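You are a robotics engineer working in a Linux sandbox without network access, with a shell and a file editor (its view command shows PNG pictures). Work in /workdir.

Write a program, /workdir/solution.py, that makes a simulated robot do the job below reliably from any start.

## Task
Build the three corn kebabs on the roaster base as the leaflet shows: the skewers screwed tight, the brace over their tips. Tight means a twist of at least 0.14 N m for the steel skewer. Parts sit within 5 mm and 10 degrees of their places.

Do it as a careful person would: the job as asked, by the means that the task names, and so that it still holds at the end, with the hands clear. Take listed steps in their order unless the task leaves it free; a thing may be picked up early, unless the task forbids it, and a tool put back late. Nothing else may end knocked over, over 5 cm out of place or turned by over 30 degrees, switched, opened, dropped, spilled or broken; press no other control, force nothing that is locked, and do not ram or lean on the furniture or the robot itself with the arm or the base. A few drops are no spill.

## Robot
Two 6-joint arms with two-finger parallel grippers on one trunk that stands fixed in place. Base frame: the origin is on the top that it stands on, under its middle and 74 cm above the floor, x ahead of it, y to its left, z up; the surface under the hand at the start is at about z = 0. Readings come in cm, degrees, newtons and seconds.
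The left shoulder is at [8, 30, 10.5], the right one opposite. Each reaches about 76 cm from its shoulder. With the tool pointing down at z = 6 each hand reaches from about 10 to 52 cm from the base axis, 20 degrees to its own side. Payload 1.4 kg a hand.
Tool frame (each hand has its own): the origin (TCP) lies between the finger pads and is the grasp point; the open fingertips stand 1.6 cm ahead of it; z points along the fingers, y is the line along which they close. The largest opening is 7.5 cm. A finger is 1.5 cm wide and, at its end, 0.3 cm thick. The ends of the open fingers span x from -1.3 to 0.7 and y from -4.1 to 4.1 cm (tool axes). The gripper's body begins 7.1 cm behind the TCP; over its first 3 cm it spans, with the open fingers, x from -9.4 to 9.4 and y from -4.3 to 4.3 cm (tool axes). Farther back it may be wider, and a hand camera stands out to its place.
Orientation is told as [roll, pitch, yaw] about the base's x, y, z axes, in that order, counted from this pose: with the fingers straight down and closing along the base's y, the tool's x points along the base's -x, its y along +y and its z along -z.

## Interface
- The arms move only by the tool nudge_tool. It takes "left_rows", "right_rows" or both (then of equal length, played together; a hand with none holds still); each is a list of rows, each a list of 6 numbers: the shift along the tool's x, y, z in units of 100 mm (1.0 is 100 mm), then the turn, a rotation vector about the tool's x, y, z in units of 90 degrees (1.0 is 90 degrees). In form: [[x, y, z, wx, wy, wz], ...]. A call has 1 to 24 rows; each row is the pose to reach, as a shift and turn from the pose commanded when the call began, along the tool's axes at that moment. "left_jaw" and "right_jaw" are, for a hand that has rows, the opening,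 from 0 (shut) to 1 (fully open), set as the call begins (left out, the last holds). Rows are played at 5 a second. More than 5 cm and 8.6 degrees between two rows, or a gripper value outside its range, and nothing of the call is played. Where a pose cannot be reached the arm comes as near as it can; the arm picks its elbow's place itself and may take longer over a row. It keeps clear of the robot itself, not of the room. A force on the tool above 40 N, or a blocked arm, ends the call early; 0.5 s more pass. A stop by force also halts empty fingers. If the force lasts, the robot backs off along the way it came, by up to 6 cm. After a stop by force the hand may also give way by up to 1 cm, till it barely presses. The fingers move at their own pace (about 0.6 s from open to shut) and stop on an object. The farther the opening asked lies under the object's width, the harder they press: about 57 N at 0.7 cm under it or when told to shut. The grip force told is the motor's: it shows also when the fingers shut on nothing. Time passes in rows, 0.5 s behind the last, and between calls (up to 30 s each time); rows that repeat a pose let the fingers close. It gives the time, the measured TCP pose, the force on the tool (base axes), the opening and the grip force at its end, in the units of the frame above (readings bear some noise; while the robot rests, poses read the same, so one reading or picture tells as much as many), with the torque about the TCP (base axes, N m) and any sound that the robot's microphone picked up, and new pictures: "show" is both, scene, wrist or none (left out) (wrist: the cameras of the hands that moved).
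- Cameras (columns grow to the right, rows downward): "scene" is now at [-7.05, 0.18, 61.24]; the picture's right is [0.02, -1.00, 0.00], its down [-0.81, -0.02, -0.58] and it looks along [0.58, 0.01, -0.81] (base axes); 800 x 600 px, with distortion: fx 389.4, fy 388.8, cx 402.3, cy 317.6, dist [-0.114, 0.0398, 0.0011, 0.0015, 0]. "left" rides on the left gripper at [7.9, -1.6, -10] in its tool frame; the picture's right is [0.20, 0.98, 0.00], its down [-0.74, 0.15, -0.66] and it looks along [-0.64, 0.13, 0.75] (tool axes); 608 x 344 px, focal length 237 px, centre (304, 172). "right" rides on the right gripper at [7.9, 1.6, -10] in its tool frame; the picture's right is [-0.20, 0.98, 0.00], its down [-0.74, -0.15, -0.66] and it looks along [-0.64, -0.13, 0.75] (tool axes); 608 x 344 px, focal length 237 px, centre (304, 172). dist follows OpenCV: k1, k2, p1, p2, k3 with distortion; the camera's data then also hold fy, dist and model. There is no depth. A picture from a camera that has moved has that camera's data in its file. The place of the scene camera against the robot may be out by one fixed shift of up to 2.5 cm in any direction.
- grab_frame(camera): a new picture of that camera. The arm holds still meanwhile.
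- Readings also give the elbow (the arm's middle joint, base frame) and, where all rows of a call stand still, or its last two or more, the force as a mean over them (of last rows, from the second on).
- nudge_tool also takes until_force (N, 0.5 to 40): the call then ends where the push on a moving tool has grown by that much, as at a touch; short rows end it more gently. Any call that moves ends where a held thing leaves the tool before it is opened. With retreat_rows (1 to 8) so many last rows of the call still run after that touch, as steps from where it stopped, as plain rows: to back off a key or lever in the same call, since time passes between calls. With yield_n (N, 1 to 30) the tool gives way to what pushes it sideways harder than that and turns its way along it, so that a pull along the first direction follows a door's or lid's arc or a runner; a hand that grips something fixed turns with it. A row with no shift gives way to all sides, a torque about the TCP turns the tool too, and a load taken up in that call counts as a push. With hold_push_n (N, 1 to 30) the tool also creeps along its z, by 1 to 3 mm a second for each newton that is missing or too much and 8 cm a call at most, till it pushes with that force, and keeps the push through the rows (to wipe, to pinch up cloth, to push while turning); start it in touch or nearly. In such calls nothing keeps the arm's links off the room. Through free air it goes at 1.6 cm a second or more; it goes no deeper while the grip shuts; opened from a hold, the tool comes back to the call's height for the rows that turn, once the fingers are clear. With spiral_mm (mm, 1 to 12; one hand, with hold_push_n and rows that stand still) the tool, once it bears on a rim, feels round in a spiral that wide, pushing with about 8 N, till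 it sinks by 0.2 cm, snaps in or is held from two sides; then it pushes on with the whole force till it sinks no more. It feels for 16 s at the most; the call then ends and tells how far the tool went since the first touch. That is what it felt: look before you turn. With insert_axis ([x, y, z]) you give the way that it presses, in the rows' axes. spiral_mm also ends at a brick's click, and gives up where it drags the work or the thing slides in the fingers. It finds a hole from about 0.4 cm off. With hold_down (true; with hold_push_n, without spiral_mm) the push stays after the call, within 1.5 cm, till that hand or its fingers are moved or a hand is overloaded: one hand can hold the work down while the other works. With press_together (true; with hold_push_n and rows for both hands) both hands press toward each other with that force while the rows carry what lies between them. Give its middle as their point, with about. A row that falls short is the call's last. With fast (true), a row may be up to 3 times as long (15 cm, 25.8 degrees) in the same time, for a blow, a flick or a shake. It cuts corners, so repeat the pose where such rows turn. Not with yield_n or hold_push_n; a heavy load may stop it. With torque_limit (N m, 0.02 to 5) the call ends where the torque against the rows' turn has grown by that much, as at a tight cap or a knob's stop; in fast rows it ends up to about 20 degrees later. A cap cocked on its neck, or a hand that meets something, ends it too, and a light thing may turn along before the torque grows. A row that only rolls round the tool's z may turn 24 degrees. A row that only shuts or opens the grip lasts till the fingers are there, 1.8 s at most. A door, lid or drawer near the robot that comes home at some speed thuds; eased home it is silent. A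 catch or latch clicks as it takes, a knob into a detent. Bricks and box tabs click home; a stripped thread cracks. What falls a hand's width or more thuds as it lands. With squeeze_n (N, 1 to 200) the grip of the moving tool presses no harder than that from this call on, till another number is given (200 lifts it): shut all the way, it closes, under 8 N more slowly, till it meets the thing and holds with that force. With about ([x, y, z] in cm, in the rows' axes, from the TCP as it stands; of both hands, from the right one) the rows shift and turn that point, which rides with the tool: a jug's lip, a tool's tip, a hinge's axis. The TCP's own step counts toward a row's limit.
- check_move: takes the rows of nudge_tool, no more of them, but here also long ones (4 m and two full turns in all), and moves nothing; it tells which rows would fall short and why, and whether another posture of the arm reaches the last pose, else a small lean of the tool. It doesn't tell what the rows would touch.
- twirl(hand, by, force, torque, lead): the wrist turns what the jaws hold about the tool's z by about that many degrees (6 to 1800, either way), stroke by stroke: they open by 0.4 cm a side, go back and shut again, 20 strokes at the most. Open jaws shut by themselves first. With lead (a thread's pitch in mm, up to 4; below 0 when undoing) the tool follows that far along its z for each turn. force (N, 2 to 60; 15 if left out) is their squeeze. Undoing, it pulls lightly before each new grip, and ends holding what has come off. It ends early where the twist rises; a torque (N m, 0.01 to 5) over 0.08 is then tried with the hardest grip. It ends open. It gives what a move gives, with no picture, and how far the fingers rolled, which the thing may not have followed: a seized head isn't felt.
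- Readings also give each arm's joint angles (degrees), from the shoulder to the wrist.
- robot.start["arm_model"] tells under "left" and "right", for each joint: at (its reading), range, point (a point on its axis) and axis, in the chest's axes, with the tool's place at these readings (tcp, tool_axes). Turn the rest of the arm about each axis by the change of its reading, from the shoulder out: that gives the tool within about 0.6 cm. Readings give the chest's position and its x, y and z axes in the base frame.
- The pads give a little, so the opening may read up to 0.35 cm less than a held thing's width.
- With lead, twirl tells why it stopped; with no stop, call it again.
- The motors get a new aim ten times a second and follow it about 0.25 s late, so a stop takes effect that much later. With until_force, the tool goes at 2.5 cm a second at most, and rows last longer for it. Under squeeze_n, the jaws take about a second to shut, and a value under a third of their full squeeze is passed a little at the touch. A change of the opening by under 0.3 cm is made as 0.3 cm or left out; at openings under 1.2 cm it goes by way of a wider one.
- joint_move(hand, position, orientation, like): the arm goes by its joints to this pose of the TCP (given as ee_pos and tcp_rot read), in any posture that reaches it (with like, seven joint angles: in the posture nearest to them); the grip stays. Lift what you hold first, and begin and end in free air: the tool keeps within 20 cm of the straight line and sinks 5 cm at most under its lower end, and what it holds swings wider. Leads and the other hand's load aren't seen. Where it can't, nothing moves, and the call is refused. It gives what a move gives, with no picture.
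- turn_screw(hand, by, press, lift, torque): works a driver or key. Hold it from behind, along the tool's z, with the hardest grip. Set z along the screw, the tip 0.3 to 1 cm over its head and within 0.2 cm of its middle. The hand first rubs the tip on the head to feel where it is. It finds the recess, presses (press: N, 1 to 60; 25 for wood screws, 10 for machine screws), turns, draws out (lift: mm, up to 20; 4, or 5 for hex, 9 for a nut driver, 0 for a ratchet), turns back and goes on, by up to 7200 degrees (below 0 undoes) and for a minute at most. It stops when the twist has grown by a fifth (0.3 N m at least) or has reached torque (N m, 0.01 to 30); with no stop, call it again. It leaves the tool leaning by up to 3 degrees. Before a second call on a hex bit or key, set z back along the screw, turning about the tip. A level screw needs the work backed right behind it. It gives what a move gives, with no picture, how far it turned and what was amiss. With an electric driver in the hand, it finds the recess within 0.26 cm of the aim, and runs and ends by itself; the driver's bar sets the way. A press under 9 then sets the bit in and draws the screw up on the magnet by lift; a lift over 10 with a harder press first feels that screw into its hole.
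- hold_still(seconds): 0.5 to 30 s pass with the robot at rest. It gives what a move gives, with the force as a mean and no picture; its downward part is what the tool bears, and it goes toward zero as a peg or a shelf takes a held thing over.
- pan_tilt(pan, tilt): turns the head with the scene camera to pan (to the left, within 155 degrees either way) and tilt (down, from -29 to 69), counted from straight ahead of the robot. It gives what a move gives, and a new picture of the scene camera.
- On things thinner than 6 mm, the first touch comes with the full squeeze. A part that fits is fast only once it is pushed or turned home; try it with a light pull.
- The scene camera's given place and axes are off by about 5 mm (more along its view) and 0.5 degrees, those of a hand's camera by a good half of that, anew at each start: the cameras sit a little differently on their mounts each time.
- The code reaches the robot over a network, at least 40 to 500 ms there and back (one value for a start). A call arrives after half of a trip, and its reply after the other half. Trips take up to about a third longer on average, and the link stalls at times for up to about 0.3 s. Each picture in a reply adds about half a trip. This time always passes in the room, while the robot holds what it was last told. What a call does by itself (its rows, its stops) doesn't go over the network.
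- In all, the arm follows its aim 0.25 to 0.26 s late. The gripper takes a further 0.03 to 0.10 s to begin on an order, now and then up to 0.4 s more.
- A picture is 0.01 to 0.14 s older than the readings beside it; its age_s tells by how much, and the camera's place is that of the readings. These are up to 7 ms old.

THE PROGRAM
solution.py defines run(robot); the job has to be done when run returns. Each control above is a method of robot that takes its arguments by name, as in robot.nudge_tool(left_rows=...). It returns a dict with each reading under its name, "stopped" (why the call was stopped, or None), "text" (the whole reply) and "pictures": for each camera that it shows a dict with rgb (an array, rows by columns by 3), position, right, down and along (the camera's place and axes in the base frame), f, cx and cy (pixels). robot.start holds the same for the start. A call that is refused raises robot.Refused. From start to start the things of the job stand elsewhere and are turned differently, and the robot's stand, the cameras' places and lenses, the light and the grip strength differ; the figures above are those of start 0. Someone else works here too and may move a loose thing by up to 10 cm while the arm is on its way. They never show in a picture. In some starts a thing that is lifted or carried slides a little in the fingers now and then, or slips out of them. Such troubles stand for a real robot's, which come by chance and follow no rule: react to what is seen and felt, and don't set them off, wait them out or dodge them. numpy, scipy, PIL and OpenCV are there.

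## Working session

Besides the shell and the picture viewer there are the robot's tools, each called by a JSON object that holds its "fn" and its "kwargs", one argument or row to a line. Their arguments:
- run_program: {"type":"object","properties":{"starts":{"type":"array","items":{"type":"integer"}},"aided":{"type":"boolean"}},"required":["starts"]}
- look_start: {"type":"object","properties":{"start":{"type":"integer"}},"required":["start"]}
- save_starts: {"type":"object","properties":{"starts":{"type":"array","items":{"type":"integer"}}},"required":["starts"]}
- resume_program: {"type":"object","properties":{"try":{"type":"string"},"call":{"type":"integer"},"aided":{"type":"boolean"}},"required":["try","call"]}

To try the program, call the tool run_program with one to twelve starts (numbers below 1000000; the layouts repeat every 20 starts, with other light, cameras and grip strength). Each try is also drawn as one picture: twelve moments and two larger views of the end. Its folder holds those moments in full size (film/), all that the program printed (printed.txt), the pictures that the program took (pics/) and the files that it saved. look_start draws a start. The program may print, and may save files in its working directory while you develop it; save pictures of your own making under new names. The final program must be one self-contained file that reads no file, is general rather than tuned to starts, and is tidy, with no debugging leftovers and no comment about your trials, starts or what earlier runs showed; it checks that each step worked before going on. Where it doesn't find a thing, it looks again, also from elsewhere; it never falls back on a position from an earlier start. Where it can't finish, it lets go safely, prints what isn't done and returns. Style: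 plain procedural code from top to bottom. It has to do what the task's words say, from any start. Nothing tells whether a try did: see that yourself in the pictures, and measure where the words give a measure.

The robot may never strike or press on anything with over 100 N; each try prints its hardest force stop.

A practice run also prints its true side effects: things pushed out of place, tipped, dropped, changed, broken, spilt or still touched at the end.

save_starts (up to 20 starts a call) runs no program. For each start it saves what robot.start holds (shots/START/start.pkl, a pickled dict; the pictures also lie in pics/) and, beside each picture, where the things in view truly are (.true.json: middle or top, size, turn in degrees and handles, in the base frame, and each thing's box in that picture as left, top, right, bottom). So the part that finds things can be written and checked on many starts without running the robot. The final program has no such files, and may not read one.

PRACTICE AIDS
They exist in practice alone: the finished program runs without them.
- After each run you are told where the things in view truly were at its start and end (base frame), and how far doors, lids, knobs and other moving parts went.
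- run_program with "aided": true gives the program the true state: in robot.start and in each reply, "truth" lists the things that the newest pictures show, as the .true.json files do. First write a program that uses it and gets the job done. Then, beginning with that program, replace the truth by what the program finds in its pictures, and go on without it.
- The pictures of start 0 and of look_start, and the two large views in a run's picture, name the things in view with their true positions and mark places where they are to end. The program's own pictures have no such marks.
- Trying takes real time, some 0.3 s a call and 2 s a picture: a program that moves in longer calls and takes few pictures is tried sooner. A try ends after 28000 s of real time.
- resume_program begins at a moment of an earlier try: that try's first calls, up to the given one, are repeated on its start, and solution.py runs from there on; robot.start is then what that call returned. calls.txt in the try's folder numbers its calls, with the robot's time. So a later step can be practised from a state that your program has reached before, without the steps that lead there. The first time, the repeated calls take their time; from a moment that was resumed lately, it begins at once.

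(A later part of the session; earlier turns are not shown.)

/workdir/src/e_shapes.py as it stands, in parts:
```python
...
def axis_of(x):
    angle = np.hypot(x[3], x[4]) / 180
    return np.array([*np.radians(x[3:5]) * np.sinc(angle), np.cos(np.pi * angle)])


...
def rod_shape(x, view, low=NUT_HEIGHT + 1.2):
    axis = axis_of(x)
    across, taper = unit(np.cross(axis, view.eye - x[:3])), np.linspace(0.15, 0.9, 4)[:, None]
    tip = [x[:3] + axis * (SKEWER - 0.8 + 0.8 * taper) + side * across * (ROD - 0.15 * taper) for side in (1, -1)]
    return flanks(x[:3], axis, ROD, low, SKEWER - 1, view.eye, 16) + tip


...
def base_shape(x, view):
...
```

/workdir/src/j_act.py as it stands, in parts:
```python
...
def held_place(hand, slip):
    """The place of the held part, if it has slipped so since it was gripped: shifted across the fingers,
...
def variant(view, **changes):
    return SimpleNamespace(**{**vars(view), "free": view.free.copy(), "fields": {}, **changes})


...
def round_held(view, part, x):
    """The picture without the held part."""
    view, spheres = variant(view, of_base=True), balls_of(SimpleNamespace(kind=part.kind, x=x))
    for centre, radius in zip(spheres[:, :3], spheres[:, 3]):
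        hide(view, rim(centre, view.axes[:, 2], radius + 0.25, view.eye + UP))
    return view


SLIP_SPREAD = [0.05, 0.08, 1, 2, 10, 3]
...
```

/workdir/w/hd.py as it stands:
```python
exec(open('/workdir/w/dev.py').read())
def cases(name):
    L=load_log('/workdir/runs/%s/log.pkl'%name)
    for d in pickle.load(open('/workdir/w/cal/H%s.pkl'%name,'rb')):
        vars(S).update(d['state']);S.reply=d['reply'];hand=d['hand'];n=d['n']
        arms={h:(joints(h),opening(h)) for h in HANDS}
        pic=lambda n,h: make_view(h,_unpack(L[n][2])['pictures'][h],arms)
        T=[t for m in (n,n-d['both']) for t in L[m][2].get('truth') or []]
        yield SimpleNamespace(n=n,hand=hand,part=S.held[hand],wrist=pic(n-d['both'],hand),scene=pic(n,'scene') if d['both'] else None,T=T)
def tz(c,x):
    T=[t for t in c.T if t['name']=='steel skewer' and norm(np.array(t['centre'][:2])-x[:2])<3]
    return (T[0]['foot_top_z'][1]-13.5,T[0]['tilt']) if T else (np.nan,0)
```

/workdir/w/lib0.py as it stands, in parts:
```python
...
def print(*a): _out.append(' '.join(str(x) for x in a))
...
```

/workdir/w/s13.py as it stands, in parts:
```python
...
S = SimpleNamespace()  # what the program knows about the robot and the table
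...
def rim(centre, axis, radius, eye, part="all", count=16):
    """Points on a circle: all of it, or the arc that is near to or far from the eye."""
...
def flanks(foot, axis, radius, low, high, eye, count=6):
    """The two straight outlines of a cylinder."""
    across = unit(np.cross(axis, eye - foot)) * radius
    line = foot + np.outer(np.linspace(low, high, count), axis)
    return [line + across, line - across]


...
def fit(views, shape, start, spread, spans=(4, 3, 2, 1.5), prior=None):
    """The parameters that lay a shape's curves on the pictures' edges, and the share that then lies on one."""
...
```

View /workdir/w/o.png

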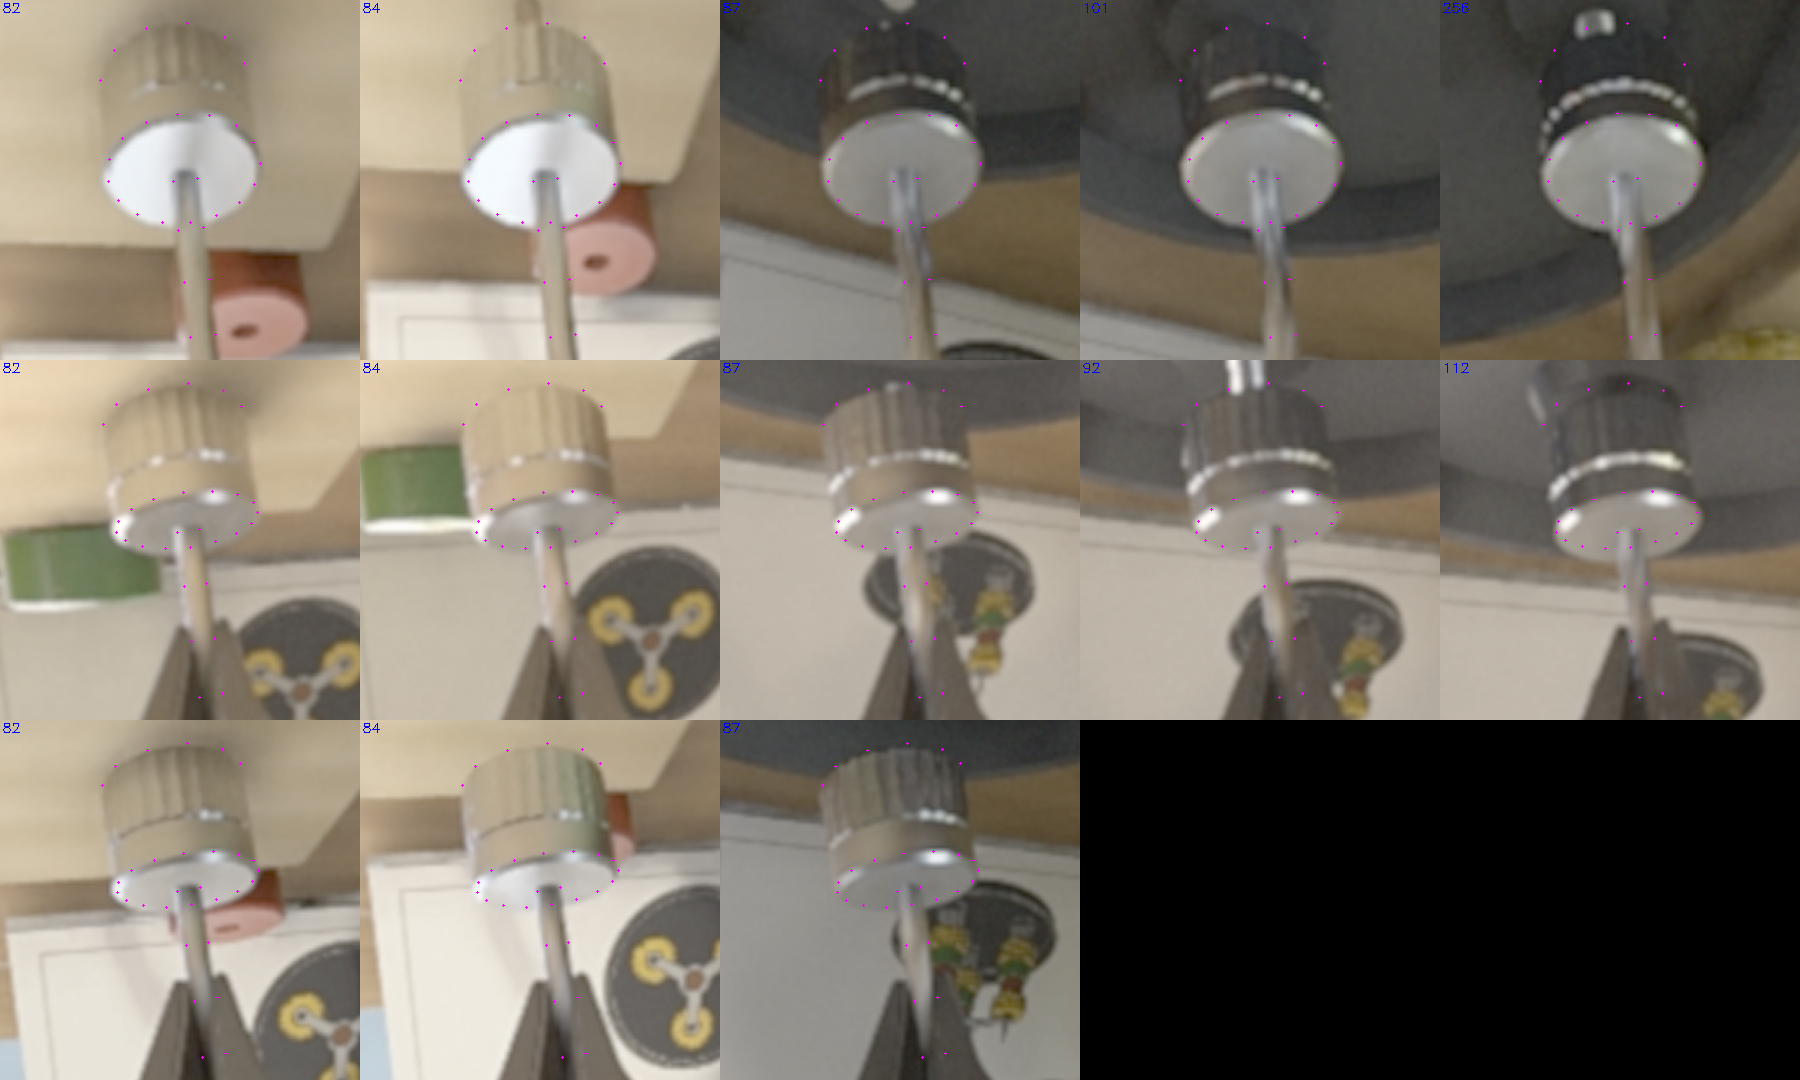

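```bash
cd /workdir; cat > w/t29.py <<'E'
exec(open('/workdir/w/hd.py').read())
ROD=0.2
def sk(x,view,fat=0):
    foot,axis,eye=x[:3],axis_of(x),view.eye
    return [rim(foot+1.96*axis,axis,1.26+fat,eye,'far'),rim(foot+1.86*axis,axis,1.29+fat,eye,'near'),rim(foot,axis,1.28,eye,'near'),*flanks(foot,axis,1.3,.2,1.75,eye,4)]+rod_shape(x,view)
for name in sys.argv[1:]:
  print(name);prev={}
  for c in cases(name):
    if c.part.kind!='skewer' or c.scene is None: continue
    hand=c.hand;key=tuple(c.part.x[:2]);out=[]
    x0=held_place(hand,np.zeros(6));z,tilt=tz(c,x0)
    start=c.part.slip*[0,0,1,0,0,0] if c.part.slip[2]<-.9 else np.zeros(6)
    x=held_place(hand,start)
    wr=variant(c.wrist,of_base=False);sc=variant(c.scene,of_base=False)
    views=[wr,sc,round_held(c.wrist,c.part,x),round_held(c.scene,c.part,x)]
    for fatspread in (1e-4,.1):
        def shape(p,view):
            drift, shift = np.r_[p[6:9], 0, 0, 0], np.r_[p[9:11], 0, 0, 0, p[11]]
            if view.of_base: return base_shape(S.base + shift - drift * (view.name == hand), view)
            return sk(held_place(hand, p) + drift * (view.name != hand), view,p[12+(view.name==hand)])
        p,_=fit(views[:1],shape,np.r_[start,np.zeros(8)],SLIP_SPREAD+[0]*7+[fatspread],(4,3,2,1.5),np.zeros(14));out.append(p[[2,4,13]])
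        p,_=fit(views,shape,np.r_[start,np.zeros(8)],SLIP_SPREAD+[.1]*3+[.3,.3,2]+[fatspread]*2,(4,3,2,1.5),np.zeros(14));out.append(np.r_[p[[2,4,12,13]],held_place(hand,p)[2]+p[8]-z])
    print(c.n,'z0-z %.2f'%(x0[2]-z),*out)
E
python3 w/t29.py 015_start2 015_start5 > w/a.txt & python3 w/t29.py 015_start0 016_start2 > w/b.txt; wait; cat w/a.txt | head -36; head -24 w/b.txt
```

```text
015_start2
87 z0-z -0.04 [-0.05 -0.21  0.  ] [ 0.    0.4  -0.    0.   -0.06] [-0.04 -0.05  0.01] [-0.01  0.26 -0.03  0.01 -0.07]
92 z0-z 0.03 [-0.15 -1.47  0.  ] [-0.13 -1.23 -0.    0.   -0.22] [-0.14 -1.3   0.01] [-0.13 -1.17 -0.03  0.01 -0.23]
101 z0-z -0.09 [-0.07 -0.53  0.  ] [-0.07 -0.52 -0.    0.   -0.22] [-0.05 -0.24  0.02] [-0.05 -0.24 -0.01  0.02 -0.21]
108 z0-z -0.08 [-0.15 -1.42  0.  ] [-0.04 -0.29 -0.    0.   -0.14] [-0.13 -1.19  0.01] [-0.04 -0.17 -0.01  0.01 -0.14]
116 z0-z -0.08 [-0.18 -1.72  0.  ] [-0.12 -1.12 -0.    0.   -0.25] [-0.16 -1.43  0.01] [-0.13 -1.09 -0.02  0.01 -0.26]
125 z0-z -0.07 [-0.08 -0.63  0.  ] [-0.02 -0.08 -0.    0.   -0.14] [-0.06 -0.29  0.01] [-0.03 -0.1  -0.02  0.02 -0.15]
129 z0-z -0.00 [-0.18 -1.82  0.  ] [-0.06 -0.47 -0.    0.   -0.1 ] [-0.18 -1.69  0.01] [-0.06 -0.34 -0.02  0.02 -0.09]
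138 z0-z -0.07 [-0.16 -1.54  0.  ] [-0.12 -1.03 -0.    0.   -0.25] [-0.15 -1.38  0.01] [-0.12 -0.99 -0.03  0.01 -0.25]
247 z0-z -0.11 [0.11 0.82 0.  ] [ 0.13  1.02 -0.    0.   -0.  ] [0.12 0.94 0.  ] [ 0.13  1.   -0.    0.   -0.01]
256 z0-z -0.12 [-0.01 -0.64  0.  ] [ 0.02 -0.25 -0.    0.   -0.1 ] [-0.01 -0.63  0.  ] [ 0.02 -0.15 -0.01  0.   -0.1 ]
265 z0-z -0.08 [0.23 2.48 0.  ] [-0.05 -1.1  -0.    0.   -0.21] [0.24 2.57 0.01] [-0.06 -1.17 -0.03  0.   -0.22]
275 z0-z 0.09 [0.15 1.34 0.  ] [ 0.11  0.86 -0.    0.    0.01] [0.17 1.65 0.01] [ 0.11  1.   -0.    0.01  0.02]
385 z0-z 14.49 [-0.06 -1.55  0.  ] [ 0.06  0.08 -0.    0.   14.5 ] [-0.03 -1.09  0.01] [ 0.03 -0.45 -0.05  0.01 14.47]
390 z0-z 12.40 [ 0.02 -0.17 -0.  ] [ 0.03  0.02 -0.    0.   12.37] [-0.08 -1.33 -0.01] [ 0.03 -0.09 -0.06 -0.   12.36]
015_start5
87 z0-z 0.03 [-0.01 -0.53  0.  ] [-0.01 -0.49 -0.    0.   -0.04] [-0.   -0.41  0.01] [-0.01 -0.54 -0.04  0.01 -0.04]
96 z0-z -0.04 [-0.1  -1.65  0.  ] [-0.06 -1.22 -0.    0.   -0.18] [-0.09 -1.47  0.01] [-0.06 -1.23 -0.03  0.01 -0.19]
104 z0-z 0.01 [-0.1  -1.71  0.  ] [-0.07 -1.45 -0.    0.   -0.2 ] [-0.11 -1.81  0.02] [-0.09 -1.61 -0.04  0.02 -0.21]
015_start0
88 z0-z 0.01 [-0.11 -1.12 -0.  ] [-0.08 -0.8  -0.   -0.   -0.09] [-0.11 -1.14 -0.01] [-0.08 -0.84 -0.01 -0.   -0.1 ]
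93 z0-z -0.04 [-0.1  -1.02 -0.  ] [-0.08 -0.81 -0.   -0.   -0.21] [-0.11 -1.12 -0.  ] [-0.08 -0.85 -0.02 -0.   -0.22]
98 z0-z -0.01 [-0.11 -1.07 -0.  ] [-0.09 -0.91 -0.   -0.   -0.17] [-0.11 -1.09 -0.  ] [-0.09 -0.93 -0.02 -0.   -0.17]
106 z0-z -0.04 [-0.11 -1.14 -0.  ] [-0.06 -0.63 -0.    0.   -0.2 ] [-0.1  -1.07 -0.  ] [-0.07 -0.7  -0.03  0.   -0.2 ]
111 z0-z -0.03 [-0.11 -1.12 -0.  ] [-0.07 -0.75 -0.   -0.   -0.15] [-0.11 -1.15 -0.  ] [-0.07 -0.79 -0.03 -0.   -0.15]
120 z0-z -0.03 [-0.03 -0.21  0.  ] [-0.03 -0.27 -0.    0.   -0.13] [-0.07 -0.6   0.  ] [-0.03 -0.29 -0.03  0.   -0.14]
124 z0-z 0.06 [-0.09 -0.94  0.  ] [-0.06 -0.61 -0.    0.   -0.12] [-0.09 -0.93  0.  ] [-0.07 -0.71 -0.03  0.   -0.12]
016_start2
87 z0-z -0.10 [-0.   -0.82 -0.  ] [ 0.   -0.76 -0.   -0.   -0.02] [-0.02 -2.63 -0.07] [-0.01 -1.98 -0.05 -0.06 -0.03]
93 z0-z 0.07 [-0.   -1.15  0.  ] [-0.   -1.46  0.    0.    0.01] [ 0.01 -0.95  0.02] [ 0.01 -0.97  0.02  0.02  0.02]
101 z0-z -0.04 [-0.01 -0.44 -0.  ] [-0.01 -1.2  -0.    0.   -0.09] [-0.01 -0.53 -0.  ] [-0.01 -1.23 -0.02  0.   -0.09]
106 z0-z -0.07 [-0.    0.04  0.  ] [-0.01 -0.29 -0.    0.   -0.07] [-0.    0.03  0.  ] [-0.01 -0.23 -0.03  0.   -0.06]
110 z0-z 0.02 [-0.01 -0.08 -0.  ] [-0.01 -0.45 -0.   -0.   -0.05] [-0.01 -0.27 -0.01] [-0.01 -0.73 -0.01 -0.01 -0.06]
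119 z0-z -0.04 [-0.   -0.66 -0.  ] [-0.01 -1.   -0.    0.   -0.05] [-0.   -0.68 -0.  ] [-0.01 -0.99 -0.01  0.   -0.05]
127 z0-z 0.06 [-0.12 -0.2  -0.  ] [-0.11 -0.17  0.   -0.   -0.03] [-0.12 -0.61 -0.01] [-0.12 -0.37 -0.01 -0.02 -0.04]
136 z0-z -0.02 [-0.12 -0.19 -0.  ] [-0.12 -0.17  0.   -0.   -0.1 ] [-0.13 -0.53 -0.02] [-0.12 -0.49  0.   -0.02 -0.1 ]
146 z0-z 0.02 [-0.04  1.61 -0.  ] [-0.03  2.13 -0.    0.   -0.08] [-0.03 -0.65  0.02] [-0.01  2.23 -0.    0.04 -0.06]
150 z0-z 0.25 [-0.13  5.5   0.  ] [-0.1   9.73  0.   -0.   -0.01] [-0.13  7.95 -0.  ] [-0.13  8.49  0.04 -0.02 -0.06]
158 z0-z 0.16 [-0.14  8.28  0.  ] [-0.12  8.99 -0.   -0.    0.05] [-0.14  8.27 -0.01] [-0.13  8.88 -0.02 -0.01  0.05]
166 z0-z 0.06 [-0.13  6.67  0.  ] [-0.14  7.24  0.   -0.   -0.28] [-0.15  7.47 -0.05] [-0.15  6.65 -0.   -0.04 -0.29]
170 z0-z 0.12 [-0.13  8.   -0.  ] [-0.13  8.13  0.   -0.   -0.15] [-0.14  8.14 -0.03] [-0.13  8.32  0.04 -0.04 -0.15]
179 z0-z 0.22 [-0.13  7.43  0.  ] [-0.14  8.63  0.   -0.   -0.1 ] [-0.13  8.2  -0.  ] [-0.13  8.52  0.05 -0.02 -0.09]
188 z0-z 0.24 [-0.13  6.62 -0.  ] [-0.13  8.7  -0.   -0.    0.03] [-0.14  7.37 -0.04] [-0.13  8.79 -0.03 -0.02  0.04]
```

```bash
cd /workdir && ls && wc -l src/*.py
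```

```text
pics
runs
shots
solution.py
src
start0
w
  139 src/a_kin.py
  230 src/b_view.py
  135 src/c_cal.py
  134 src/d_move.py
   90 src/e_shapes.py
  263 src/f_find.py
  157 src/g_room.py
   44 src/h_survey.py
  173 src/i_plan.py
  272 src/j_act.py
   18 src/z_run.py
 1655 total
```

```bash
cd /workdir && cat src/d_move.py src/e_shapes.py
```

```text
# ---------------------------------------------------------------- moving

JOINT_LAG = np.array([0.15, 0.33, 0.42, 0.33, 0.3, 0.3])  # how far friction keeps a joint behind its command


class Trouble(Exception):
    """A step did not work."""


def told_pose(hand):
    axes = Rotation.from_euler("xyz", S.reply[hand + "_tcp_rot"], degrees=True).as_matrix() @ TOOL_DOWN
    return np.array(S.reply[hand + "_ee_pos"]), axes


def joints(hand):
    return inverse(hand, *told_pose(hand))


def pose(hand):
    return true_pose(hand, joints(hand))


def opening(hand):
    return S.reply[hand + "_width"]


def force(hand):
    return np.array(S.reply[hand + "_ft_force"])


def torque(hand):
    return np.array(S.reply[hand + "_wrist_torque"])


def play(hand, path, jaw=None, **options):
    """One call through these joint angles. Tells why it was stopped, if it was."""
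    point, axes = forward(hand, S.command[hand])
    poses = [forward(hand, q) for q in path]
    options[hand + "_rows"] = [np.r_[axes.T @ (p - point) / 10, turn_of(axes.T @ a) / 90].tolist() for p, a in poses]
    if jaw is not None:
        options[hand + "_jaw"] = float(np.clip(jaw / FULL_OPEN, 0, 1))
    S.reply = S.robot.nudge_tool(**options)
    lost = S.reply["stopped"] or norm(poses[-1][0] - told_pose(hand)[0]) > 3
    S.command[hand] = joints(hand) if lost else path[-1]
    if lost:
        S.goal[hand] = joints(hand)
    return S.reply["stopped"]


def pace(hand, path, step):
    """A path of joint angles cut anew into rows of even length that ease in and out."""
    poses = [forward(hand, q) for q in path]
    lengths = [max(norm(b[0] - a[0]) / step, norm(turn_of(a[1].T @ b[1])) / min(8, 4 * step), 1e-6)
               for a, b in zip(poses, poses[1:])]
    done = np.r_[0, np.cumsum(lengths)]
    weights = np.r_[0.5, np.ones(max(int(np.ceil(done[-1] - 1.25)), 0)), 0.5, 0.25] if done[-1] > 0.3 else np.ones(1)
    stops = np.cumsum(weights) / weights.sum() * done[-1]
    return np.array([np.interp(stops, done, column) for column in np.array(path).T]).T


def follow(hand, path, step=3.5, jaw=None, **options):
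    """Takes the hand along a path of joint angles that begins at its last goal, leading each joint by its lag."""
    lead, before, rows = S.command[hand] - S.goal[hand], S.goal[hand], []
    for q in pace(hand, [before] + list(path), step):
        lead = lead + (np.sign(q - before) * JOINT_LAG - lead) * np.minimum(abs(q - before) / 0.4, 1)
        rows, before = rows + [q + lead], q
    S.goal[hand] = np.array(path[-1])
    for first in range(0, len(rows), 24):
        stopped = play(hand, rows[first:first + 24], jaw, **options)
        if stopped:
            return stopped
    return None


def line(hand, start, end):
    """The joint angles along a straight way between two poses."""
    swing = turn_of(start[1].T @ end[1])
    count = int(max(norm(end[0] - start[0]) / 1.5, norm(swing) / 5)) + 1
    return [joints_for(hand, start[0] + (end[0] - start[0]) * k / count, start[1] @ turn(swing * k / count))
            for k in range(1, count + 1)]


def goal(hand):
    return true_pose(hand, S.goal[hand])


def move(hand, point, axes=None, **options):
    """Takes the tool along a straight line to a pose."""
    start = goal(hand)
    path = line(hand, start, (np.array(point, float), start[1] if axes is None else axes))
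    if min(joint_room(q) for q in path) < 0:
        raise Trouble(f"the {hand} hand does not reach {np.round(point)}")
    return follow(hand, path, **options)


def settle(hand, within, ahead=np.zeros(3)):
    """Works against the joints' friction until the point ahead of the TCP is at its goal; height counts less."""
    for _ in range(6):
        (point, axes), (wanted, wanted_axes) = pose(hand), goal(hand)
        if norm((point + axes @ ahead - wanted - wanted_axes @ ahead) * [1, 1, 0.4]) < within:
            return
        error, lag = S.goal[hand] - joints(hand), S.command[hand] - joints(hand)
        lead = np.sign(error) * np.clip(lag * np.sign(error), 0.6 * JOINT_LAG, 1.2)
        play(hand, [S.goal[hand] + np.where(abs(error) < 0.4 * JOINT_LAG, lag, lead)])


def anchor(hand):
    """Rows count from the commanded pose, which no reading tells; this sets it."""
    point, axes = forward(hand, S.goal[hand])
    angles = Rotation.from_matrix(axes @ TOOL_DOWN.T).as_euler("xyz", degrees=True)
    S.reply = S.robot.joint_move(hand=hand, position=point.tolist(), orientation=angles.tolist(),
                                 like=list(S.reply[hand + "_joint angles"]))
    S.command[hand] = S.goal[hand]


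def grip(hand, width, squeeze=200, rows=4):
    play(hand, [S.command[hand]] * rows, width, squeeze_n=squeeze)
    return opening(hand)


def look(name):
    picture = S.robot.grab_frame(camera=name)["pictures"][name]
    return make_view(name, picture, {hand: (joints(hand), opening(hand)) for hand in HANDS})


def begin(robot):
    S.robot, S.reply = robot, robot.start
    S.fault = {"left": USUAL_FAULT.copy(), "right": USUAL_FAULT.copy(), "scene": np.zeros(6)}
    S.command = {hand: joints(hand) for hand in HANDS}
    S.goal = dict(S.command)
    S.held = {hand: None for hand in HANDS}
    S.loose, S.built, S.boards, S.fixed = [], [], [], NOTHING
    S.base, S.skewers, S.chance = None, [None] * 3, np.random.default_rng(0)

# ---------------------------------------------------------------- the parts' shapes
# A part's place is six numbers: the middle of its underside, its lean toward x and y, and its yaw.

BOARD = 1.2
BASE_RADIUS, RIM_TOP, STUD_CIRCLE, BOSS_TOP, STUD_TOP = 9.95, 1.8, 5.2, 1.27, 2.25
SKEWER, NUT_RADIUS, NUT_HEIGHT, ROD = 13.5, 1.27, 1.95, 0.23
PLATE, KNOB_RADIUS, KNOB_LOW, KNOB_TOP = 0.35, 1.2, 2.3, 4.0
ROUNDS = {"corn": (2.3, 2.2), "zucchini": (1.92, 1.8), "sausage": (1.53, 2.0)}  # radius and height
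HOLE = 0.32
LAYERS = ("corn", "zucchini", "sausage", "corn")


def axes_of(x):
    return turn([-x[4], x[3], 0]) @ about(2, x[5])


def axis_of(x):
    angle = np.hypot(x[3], x[4]) / 180
    return np.array([*np.radians(x[3:5]) * np.sinc(angle), np.cos(np.pi * angle)])


def place_of(point, axes):
    x = np.r_[point, unit(axes[:2, 2]) * np.degrees(np.arccos(np.clip(axes[2, 2], -1, 1))), 0]
    return np.r_[x[:5], bearing(axes_of(x).T @ axes[:, 0])]


def arc(radius, first=-180, last=165, count=24):
    return radius * np.array([heading(angle) for angle in np.linspace(first, last, count)])


def cylinder(foot, axis, radius, height, eye, bevel=0.0):
    return [rim(foot + axis * height, axis, radius - bevel, eye, "far"), rim(foot, axis, radius - bevel, eye, "near"),
            *flanks(foot, axis, radius, 0.2, height - 0.2, eye, 4)]


def rod_shape(x, view, low=NUT_HEIGHT + 1.2):
    axis = axis_of(x)
    across, taper = unit(np.cross(axis, view.eye - x[:3])), np.linspace(0.15, 0.9, 4)[:, None]
    tip = [x[:3] + axis * (SKEWER - 0.8 + 0.8 * taper) + side * across * (ROD - 0.15 * taper) for side in (1, -1)]
    return flanks(x[:3], axis, ROD, low, SKEWER - 1, view.eye, 16) + tip


def skewer_shape(x, view):
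    top = rim(x[:3] + NUT_HEIGHT * axis_of(x), axis_of(x), NUT_RADIUS - 0.08, view.eye, "near")
    return cylinder(x[:3], axis_of(x), NUT_RADIUS, NUT_HEIGHT, view.eye) + [top] + rod_shape(x, view)


def studs(x):
    return np.array([x[:3] + STUD_CIRCLE * heading(x[5] + 120 * k) for k in range(3)])


def base_shape(x, view):
    top, eye = x[:3] + RIM_TOP * UP, view.eye
    curves = [rim(top, UP, BASE_RADIUS, eye, "far", 40), rim(top, UP, 9.5, eye, "all", 30)]
    for foot, skewer in zip(studs(x), S.skewers):
        if skewer is None:
            curves += [rim(foot + BOSS_TOP * UP, UP, 1.4, eye, "all", 12), rim(foot + 0.5 * UP, UP, 1.4, eye, "near", 10),
                       rim(foot + STUD_TOP * UP, UP, 0.3, eye, "far", 6), *flanks(foot, UP, 0.3, 1.5, 2.1, eye, 3)]
        else:
            curves += rod_shape(np.r_[foot + BOSS_TOP * UP, 0, 0, 0], view, min(skewer.stack + 0.5, 11.5))
    return curves


def round_shape(kind):
    radius, height = ROUNDS[kind]

    def shape(x, view):
        foot, axis = x[:3], axis_of(x)
        if (view.eye - foot) @ axis < height / 2:
            foot, axis = foot + height * axis, -axis
        face = foot + height * axis
        curves = cylinder(foot, axis, radius, height, view.eye, 0.15 if kind == "corn" else 0)
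        curves.append(rim(face, axis, HOLE, view.eye, "all", 10))
        return curves if kind == "corn" else curves + [rim(face, axis, radius - 0.04, view.eye, "near")]
    return shape


BRACE_ARM = [arc(1.05, -135, 135, 12) + [STUD_CIRCLE, 0, 0], arc(0.4, -180, 150, 12) + [STUD_CIRCLE, 0, 0],
             np.linspace([1.9, 0.6, 0], [4.1, 0.6, 0], 6), np.linspace([1.9, -0.6, 0], [4.1, -0.6, 0], 6)]
BRACE_PLATE = [curve @ about(2, 120 * k) + PLATE * UP for k in range(3) for curve in BRACE_ARM]


def brace_shape(x, view):
    axes = axes_of(x)
    knob = flanks(x[:3], axes[:, 2], KNOB_RADIUS, KNOB_LOW + 0.2, KNOB_TOP - 0.5, view.eye)
    return [x[:3] + curve @ axes.T for curve in BRACE_PLATE] + knob


SHAPES = {"skewer": skewer_shape, "brace": brace_shape, **{kind: round_shape(kind) for kind in ROUNDS}}
```

```bash
cd /workdir && cat src/j_act.py src/z_run.py
```

```text
# ---------------------------------------------------------------- taking parts and putting them on

SQUEEZE = {"skewer": 200, "brace": 40, **{kind: 6 for kind in ROUNDS}}


LOW_HOVER = 0.45


def without(parts, part):
    return [other for other in parts if other is not part]


def sight(view, kind, x, reach=0.5):
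    """The place of a part that stands at about x, as one picture has it; None if it is not there."""
    found, _ = search([view], SHAPES[kind], x, lattice((reach, 0.1), (reach, 0.1), 0, 0, 0, 0))
    lean = 1 if kind == "skewer" else 2
    found, share = fit([view], SHAPES[kind], found, [0.2, 0.2, 0.02, lean, lean, 3 * (kind == "brace")], (3, 2, 1.5))
    note("    sight", kind, found - x, "share", share, "like", likeness([view], kind, found, share))  #dev
    return found if likeness([view], kind, found, share) > 0.8 else None


def held_place(hand, slip):
    """The place of the held part, if it has slipped so since it was gripped: shifted across the fingers,
    along their closing line and along its axis, and turned about these through the pads."""
    (point, axes), (offset, tool) = pose(hand), S.held[hand].gripped
    own, pad = axes @ tool.T, point + axes @ PAD
    frame = np.transpose([np.cross(axes[:, 1], own[:, 2]), axes[:, 1], own[:, 2]])
    swing = turn(frame @ slip[3:6])
    return place_of(pad + swing @ (point - own @ offset - pad + frame @ slip[:3]), swing @ own)


def grasp_on(hand, x):
    point, axes = pose(hand)
    return axes_of(x).T @ (point - x[:3]), axes_of(x).T @ axes


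def variant(view, **changes):
    return SimpleNamespace(**{**vars(view), "free": view.free.copy(), "fields": {}, **changes})


def on_held(view, part):
    """In its own hand's picture a round or a skewer lies in front of the fingers."""
    return variant(view, free=view.frame, of_base=False) if view.name != "scene" and part.kind != "brace" else variant(view, of_base=False)


def round_held(view, part, x):
    """The picture without the held part."""
    view, spheres = variant(view, of_base=True), balls_of(SimpleNamespace(kind=part.kind, x=x))
    for centre, radius in zip(spheres[:, :3], spheres[:, 3]):
        hide(view, rim(centre, view.axes[:, 2], radius + 0.25, view.eye + UP))
    return view


SLIP_SPREAD = [0.05, 0.08, 1, 2, 10, 3]


def see_held(hand, view):
    """Measures how the held part sits in the fingers; gives its place."""
    part = S.held[hand]
    if opening(hand) < max(WIDTHS[part.kind] - 1.2, 0.2):
        raise Trouble(f"the {part.kind} has slipped out of the fingers")
    view = on_held(view, part)

    def shape(slip, view):
        return SHAPES[part.kind](held_place(hand, slip), view)

    guesses = [part.slip]
    tries = [search([view], shape, np.r_[part.slip[:2], down, 0, angle, 0], lattice(0, 0, (0.3, 0.06), 0, (3, 0.75), 0), 1.5)
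             for down in np.arange(-2.4, 1, 0.6) for angle in range(-24, 25, 6)]
    guesses.append(max(tries, key=lambda found: found[1])[0])
    fits = [fit([view], shape, guess, SLIP_SPREAD, (4, 3, 2, 1.5), np.zeros(6)) for guess in guesses]
    part.slip, share = fits[fits[1][1] > fits[0][1] + 0.04]
    x = held_place(hand, part.slip)
    note("    held", part.kind, "n", S.robot.n, "slip", part.slip, "share", share, round(fits[0][1], 2), "at", x, true_of(part.kind, x))  #dev
    show([view], shape, part.slip)  #dev
    part.grasp = grasp_on(hand, x)
    return x


def see_site(hand, site):
    """The held part's place and the site's top as the arm's readings have them, from the pictures of hand and head."""
    part, wrist, scene = S.held[hand], look(hand), look("scene")
    x = see_held(hand, wrist)
    views = [on_held(wrist, part), on_held(scene, part), round_held(wrist, part, x), round_held(scene, part, x)]

    def shape(p, view):
        drift, shift = np.r_[p[6:9], 0, 0, 0], np.r_[p[9:11], 0, 0, 0, p[11]]
        if view.of_base:
            return base_shape(S.base + shift - drift * (view.name == hand), view)
        return SHAPES[part.kind](held_place(hand, p) + drift * (view.name != hand), view)

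    p, _ = fit(views, shape, np.r_[part.slip, np.zeros(6)], SLIP_SPREAD + [0.1] * 5 + [0.4], (4, 3, 2, 1.5), np.zeros(12))
    shares = [fit([view], shape, p, np.eye(12)[0] * 1e-3, (1.5,))[1] for view in views]
    x = held_place(hand, p)
    part.slip, part.grasp = p[:6], grasp_on(hand, x)
    top = S.base[:3] + np.r_[p[9:11], 0] - p[6:9] + about(2, p[11]) @ (site.top - S.base[:3])
    note("    site", p, "shares", np.array(shares), "off", x[:3] - top)  #dev
    show(views, shape, p)  #dev
    return x, top


def bring(hand, point, axes, **options):
    """Takes the held part along a straight line to a pose."""
    offset, tool = S.held[hand].grasp
    return move(hand, point + axes @ offset, axes @ tool, **options)


def take(pick):
    """Grips a part and lifts it."""
    hand, part = pick.hand, pick.part
    note("take", part.kind, hand, pick.x, "n", S.robot.n)  #dev
    travel(hand, pick.entry, pick.width)
    x = sight(look(hand), part.kind, pick.x)
    if x is None:
        raise Trouble(f"the {part.kind} is not where it was")
    axes = axes_of(np.r_[pick.x[:5], x[5]])
    point = x[:3] + axes @ pick.grasp[0]
    stopped = move(hand, point + 0.7 * unit(goal(hand)[0] - point), axes @ pick.grasp[1], step=1.2)
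    stopped = stopped or move(hand, point, step=1)
    if stopped or norm(pose(hand)[0] - point) > 0.9:
        raise Trouble(f"the {hand} hand is held up on its way to the {part.kind}")
    settle(hand, 0.13)
    look(hand)  #dev
    width = grip(hand, 0, SQUEEZE[part.kind], 8)
    note("    width", width)  #dev
    if not max(WIDTHS[part.kind] - 0.6, 0.15) < width < WIDTHS[part.kind] + 0.4:
        raise Trouble(f"the fingers have not got the {part.kind}")
    S.held[hand], S.loose = part, without(S.loose, part)
    across = pose(hand)[1][:, 1]
    part.slip = np.zeros(6)
    part.gripped = grasp_on(hand, x + np.r_[across * (across @ (pose(hand)[0] - x[:3] - axes @ pick.grasp[0])), 0, 0, 0])
    see_held(hand, look(hand))
    move(hand, goal(hand)[0] + 2.8 * UP, step=1)
    see_held(hand, look(hand))


def line_up(hand, site, axes, aside):
    """Brings the held part to just over the site, a little aside if asked; gives the site's top."""
    for k in range(4):
        x, top = see_site(hand, site)
        if S.held[hand].kind != "brace":
            axes = about(2, x[5])
        miss = x[:3] - top - aside - LOW_HOVER * UP
        if k and norm(miss * [1, 1, 0.4]) < 0.11 and norm(turn_of(axes.T @ axes_of(x))) < 1.5:
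            break
        if miss[2] < -0.2:
            move(hand, goal(hand)[0] + (0.5 - miss[2]) * UP, step=1)
        bring(hand, top + aside + LOW_HOVER * UP, axes, step=0.8)
        offset, tool = S.held[hand].grasp
        settle(hand, 0.08, -tool.T @ offset)
    return top, axes


def let_go(hand, part):
    """Opens the fingers and draws the hand away from the part that it has put in place."""
    width = WIDTHS[part.kind] + 1.2
    grip(hand, width, rows=3)
    S.held[hand] = None
    leave(hand, width)


def leave(hand, width):
    way_out = way_in(hand, S.goal[hand], width, obstacles(hand))
    if way_out is None:
        note("    no way out")  #dev
        return follow(hand, rising(hand, *goal(hand), goal(hand)[0][2] + 5), step=1.2)
    return move(hand, *true_pose(hand, way_out), step=1.5)


def mount(hand, k):
    """Puts the held part on at stud k."""
    part = S.held[hand]
    site = site_for(part.kind, k)
    plan = plan_mount(hand, part.kind, part.grasp, site)
    if plan is None:
        raise Trouble(f"the {part.kind} cannot be put on as it is held")
    note("mount", part.kind, k, site.top, "low", plan.low, "n", S.robot.n)  #dev
    hovers = [posture(hand, site.top + height * UP, plan.axes, part.grasp) for height in (3, 2.2, HOVER)]
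    travel(hand, next(q for q in hovers if joint_room(q) > 2))
    depth = 0.8 if part.kind == "skewer" else 1.0
    for aside in [np.zeros(3), np.zeros(3), *arc(0.2, 0, 300, 6)]:
        top, axes = line_up(hand, site, plan.axes, aside)
        move(hand, goal(hand)[0] - (LOW_HOVER + depth) * UP, step=0.4)
        miss = see_held(hand, look(hand))[:3] - top
        note("    sunk", miss, force(hand))  #dev
        if miss[2] < -0.42 and norm(miss[:2]) < 0.6:
            break
        move(hand, goal(hand)[0] + (depth + 1.4) * UP, step=0.8)
    else:
        raise Trouble(f"the {part.kind} does not go on")
    move(hand, goal(hand)[0] - max(top[2] - depth - plan.low, 0) * UP, step=0.8)
    note("    low", held_place(hand, part.slip), force(hand))  #dev
    if part.kind == "skewer":
        part.x, part.stack, S.skewers[k] = np.r_[site.top[:2], site.seat, 0, 0, 0], BOSS_TOP + NUT_HEIGHT, part
    else:
        part.x = place_of(np.r_[site.top[:2], S.base[2] + S.skewers[k].stack], axes)
        S.skewers[k].stack += ROUNDS.get(part.kind, (0, 0))[1]
    S.built.append(part)
    let_go(hand, part)
    sight(look(hand), part.kind, part.x + np.r_[0, 0, 0.3 * (part.kind == "skewer"), 0, 0, 0])


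def put_down(hand, x):
    part = S.held[hand]
    travel(hand, posture(hand, x[:3] + 4 * UP, axes_of(x), part.grasp))
    see_held(hand, look(hand))
    bring(hand, x[:3] + 0.6 * UP, axes_of(x), step=1.2)
    settle(hand, 0.15)
    bring(hand, x[:3] - 0.1 * UP, axes_of(x), step=0.5)
    part.x = x
    S.loose.append(part)
    let_go(hand, part)
    found = sight(look(hand), part.kind, x, 1.0)
    if found is None:
        raise Trouble(f"the {part.kind} does not lie where it was put")
    part.x = found


def fetch(kind, k):
    """Takes a part of this kind so that it can go on at stud k, if need be by way of a free spot; gives the hand."""
    site = site_for(kind, k)
    parts = sorted([part for part in S.loose if part.kind == kind],
                   key=lambda part: norm(part.x[:3] - S.base[:3]) + 100 * (part.likeness < 1.15))
    for _ in range(2):
        for part in parts:
            pick = plan_direct(part, site)
            if pick:
                take(pick)
                return pick.hand
        relay = next(filter(None, (plan_relay(part, site) for part in parts)), None)
        if relay is None:
            break
        take(relay[0])
        put_down(relay[0].hand, relay[1])
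    raise Trouble(f"no {kind} is within reach")


def stroke(plan, width, squeeze, degrees, **options):
    """Turns a skewer clockwise stroke by stroke, by so many degrees or till a stroke is stopped; tells why it was."""
    hand, path, stopped = plan.hand, plan.path, None
    travel(hand, plan.entry, width)
    look(hand)  #dev
    move(hand, *true_pose(hand, path[plan.door]), step=1.2)
    at = plan.door
    while degrees > 0 and not stopped:
        follow(hand, path[at::-1])
        settle(hand, 0.12)
        held = grip(hand, 0, squeeze, 5)
        stopped = follow(hand, path, **options)
        degrees -= 5 * (len(path) - 1)
        note("    stroke", held, stopped, torque(hand), force(hand))  #dev
        grip(hand, width, rows=2)
        at = int(np.argmin([norm(q - S.goal[hand]) for q in path]))
        look(hand)  #dev
        note("      TRUE", [(t["centre"], t["yaw"]) for t in S.robot.truth or [] if t["name"] == "steel skewer" and norm((t["centre"] - goal(hand)[0])[:2]) < 3])  #dev
    follow(hand, path[at:plan.door] + path[at:plan.door:-1] + [path[plan.door]])
    move(hand, *true_pose(hand, plan.entry), step=1.5)
    return stopped


def screw(k):
    """Spins the skewer down by its rod, then tightens it by its nut."""
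    skewer = S.skewers[k]
    plan = plan_strokes(skewer, 11, (0, 15, 30), 2.2, 40)
    note("spin", plan.hand, plan.yaws[[0, -1]], "n", S.robot.n)  #dev
    stroke(plan, 2.2, 30, 1150, step=2)
    plan = plan_strokes(skewer, 1.55, (-22, -30), 4, 20)
    note("tighten", plan.hand, plan.yaws[[0, -1]], "n", S.robot.n)  #dev
    if not stroke(plan, 4, 40, 400, step=0.5, torque_limit=0.2):
        raise Trouble("the skewer does not get tight")
    rest(plan.hand)

# ---------------------------------------------------------------- the job

def run(robot):
    begin(robot)
    views = survey()
    calibrate(views)
    map_table(views)
    del views
    order = np.argsort(-np.linalg.norm(studs(S.base) - shoulder("right"), axis=1))
    for k in order:
        mount(fetch("skewer", k), k)
        screw(k)
    for kind, k in product(LAYERS, order):
        mount(fetch(kind, k), k)
    mount(fetch("brace", 0), 0)
    for hand in HANDS:
        rest(hand)
```

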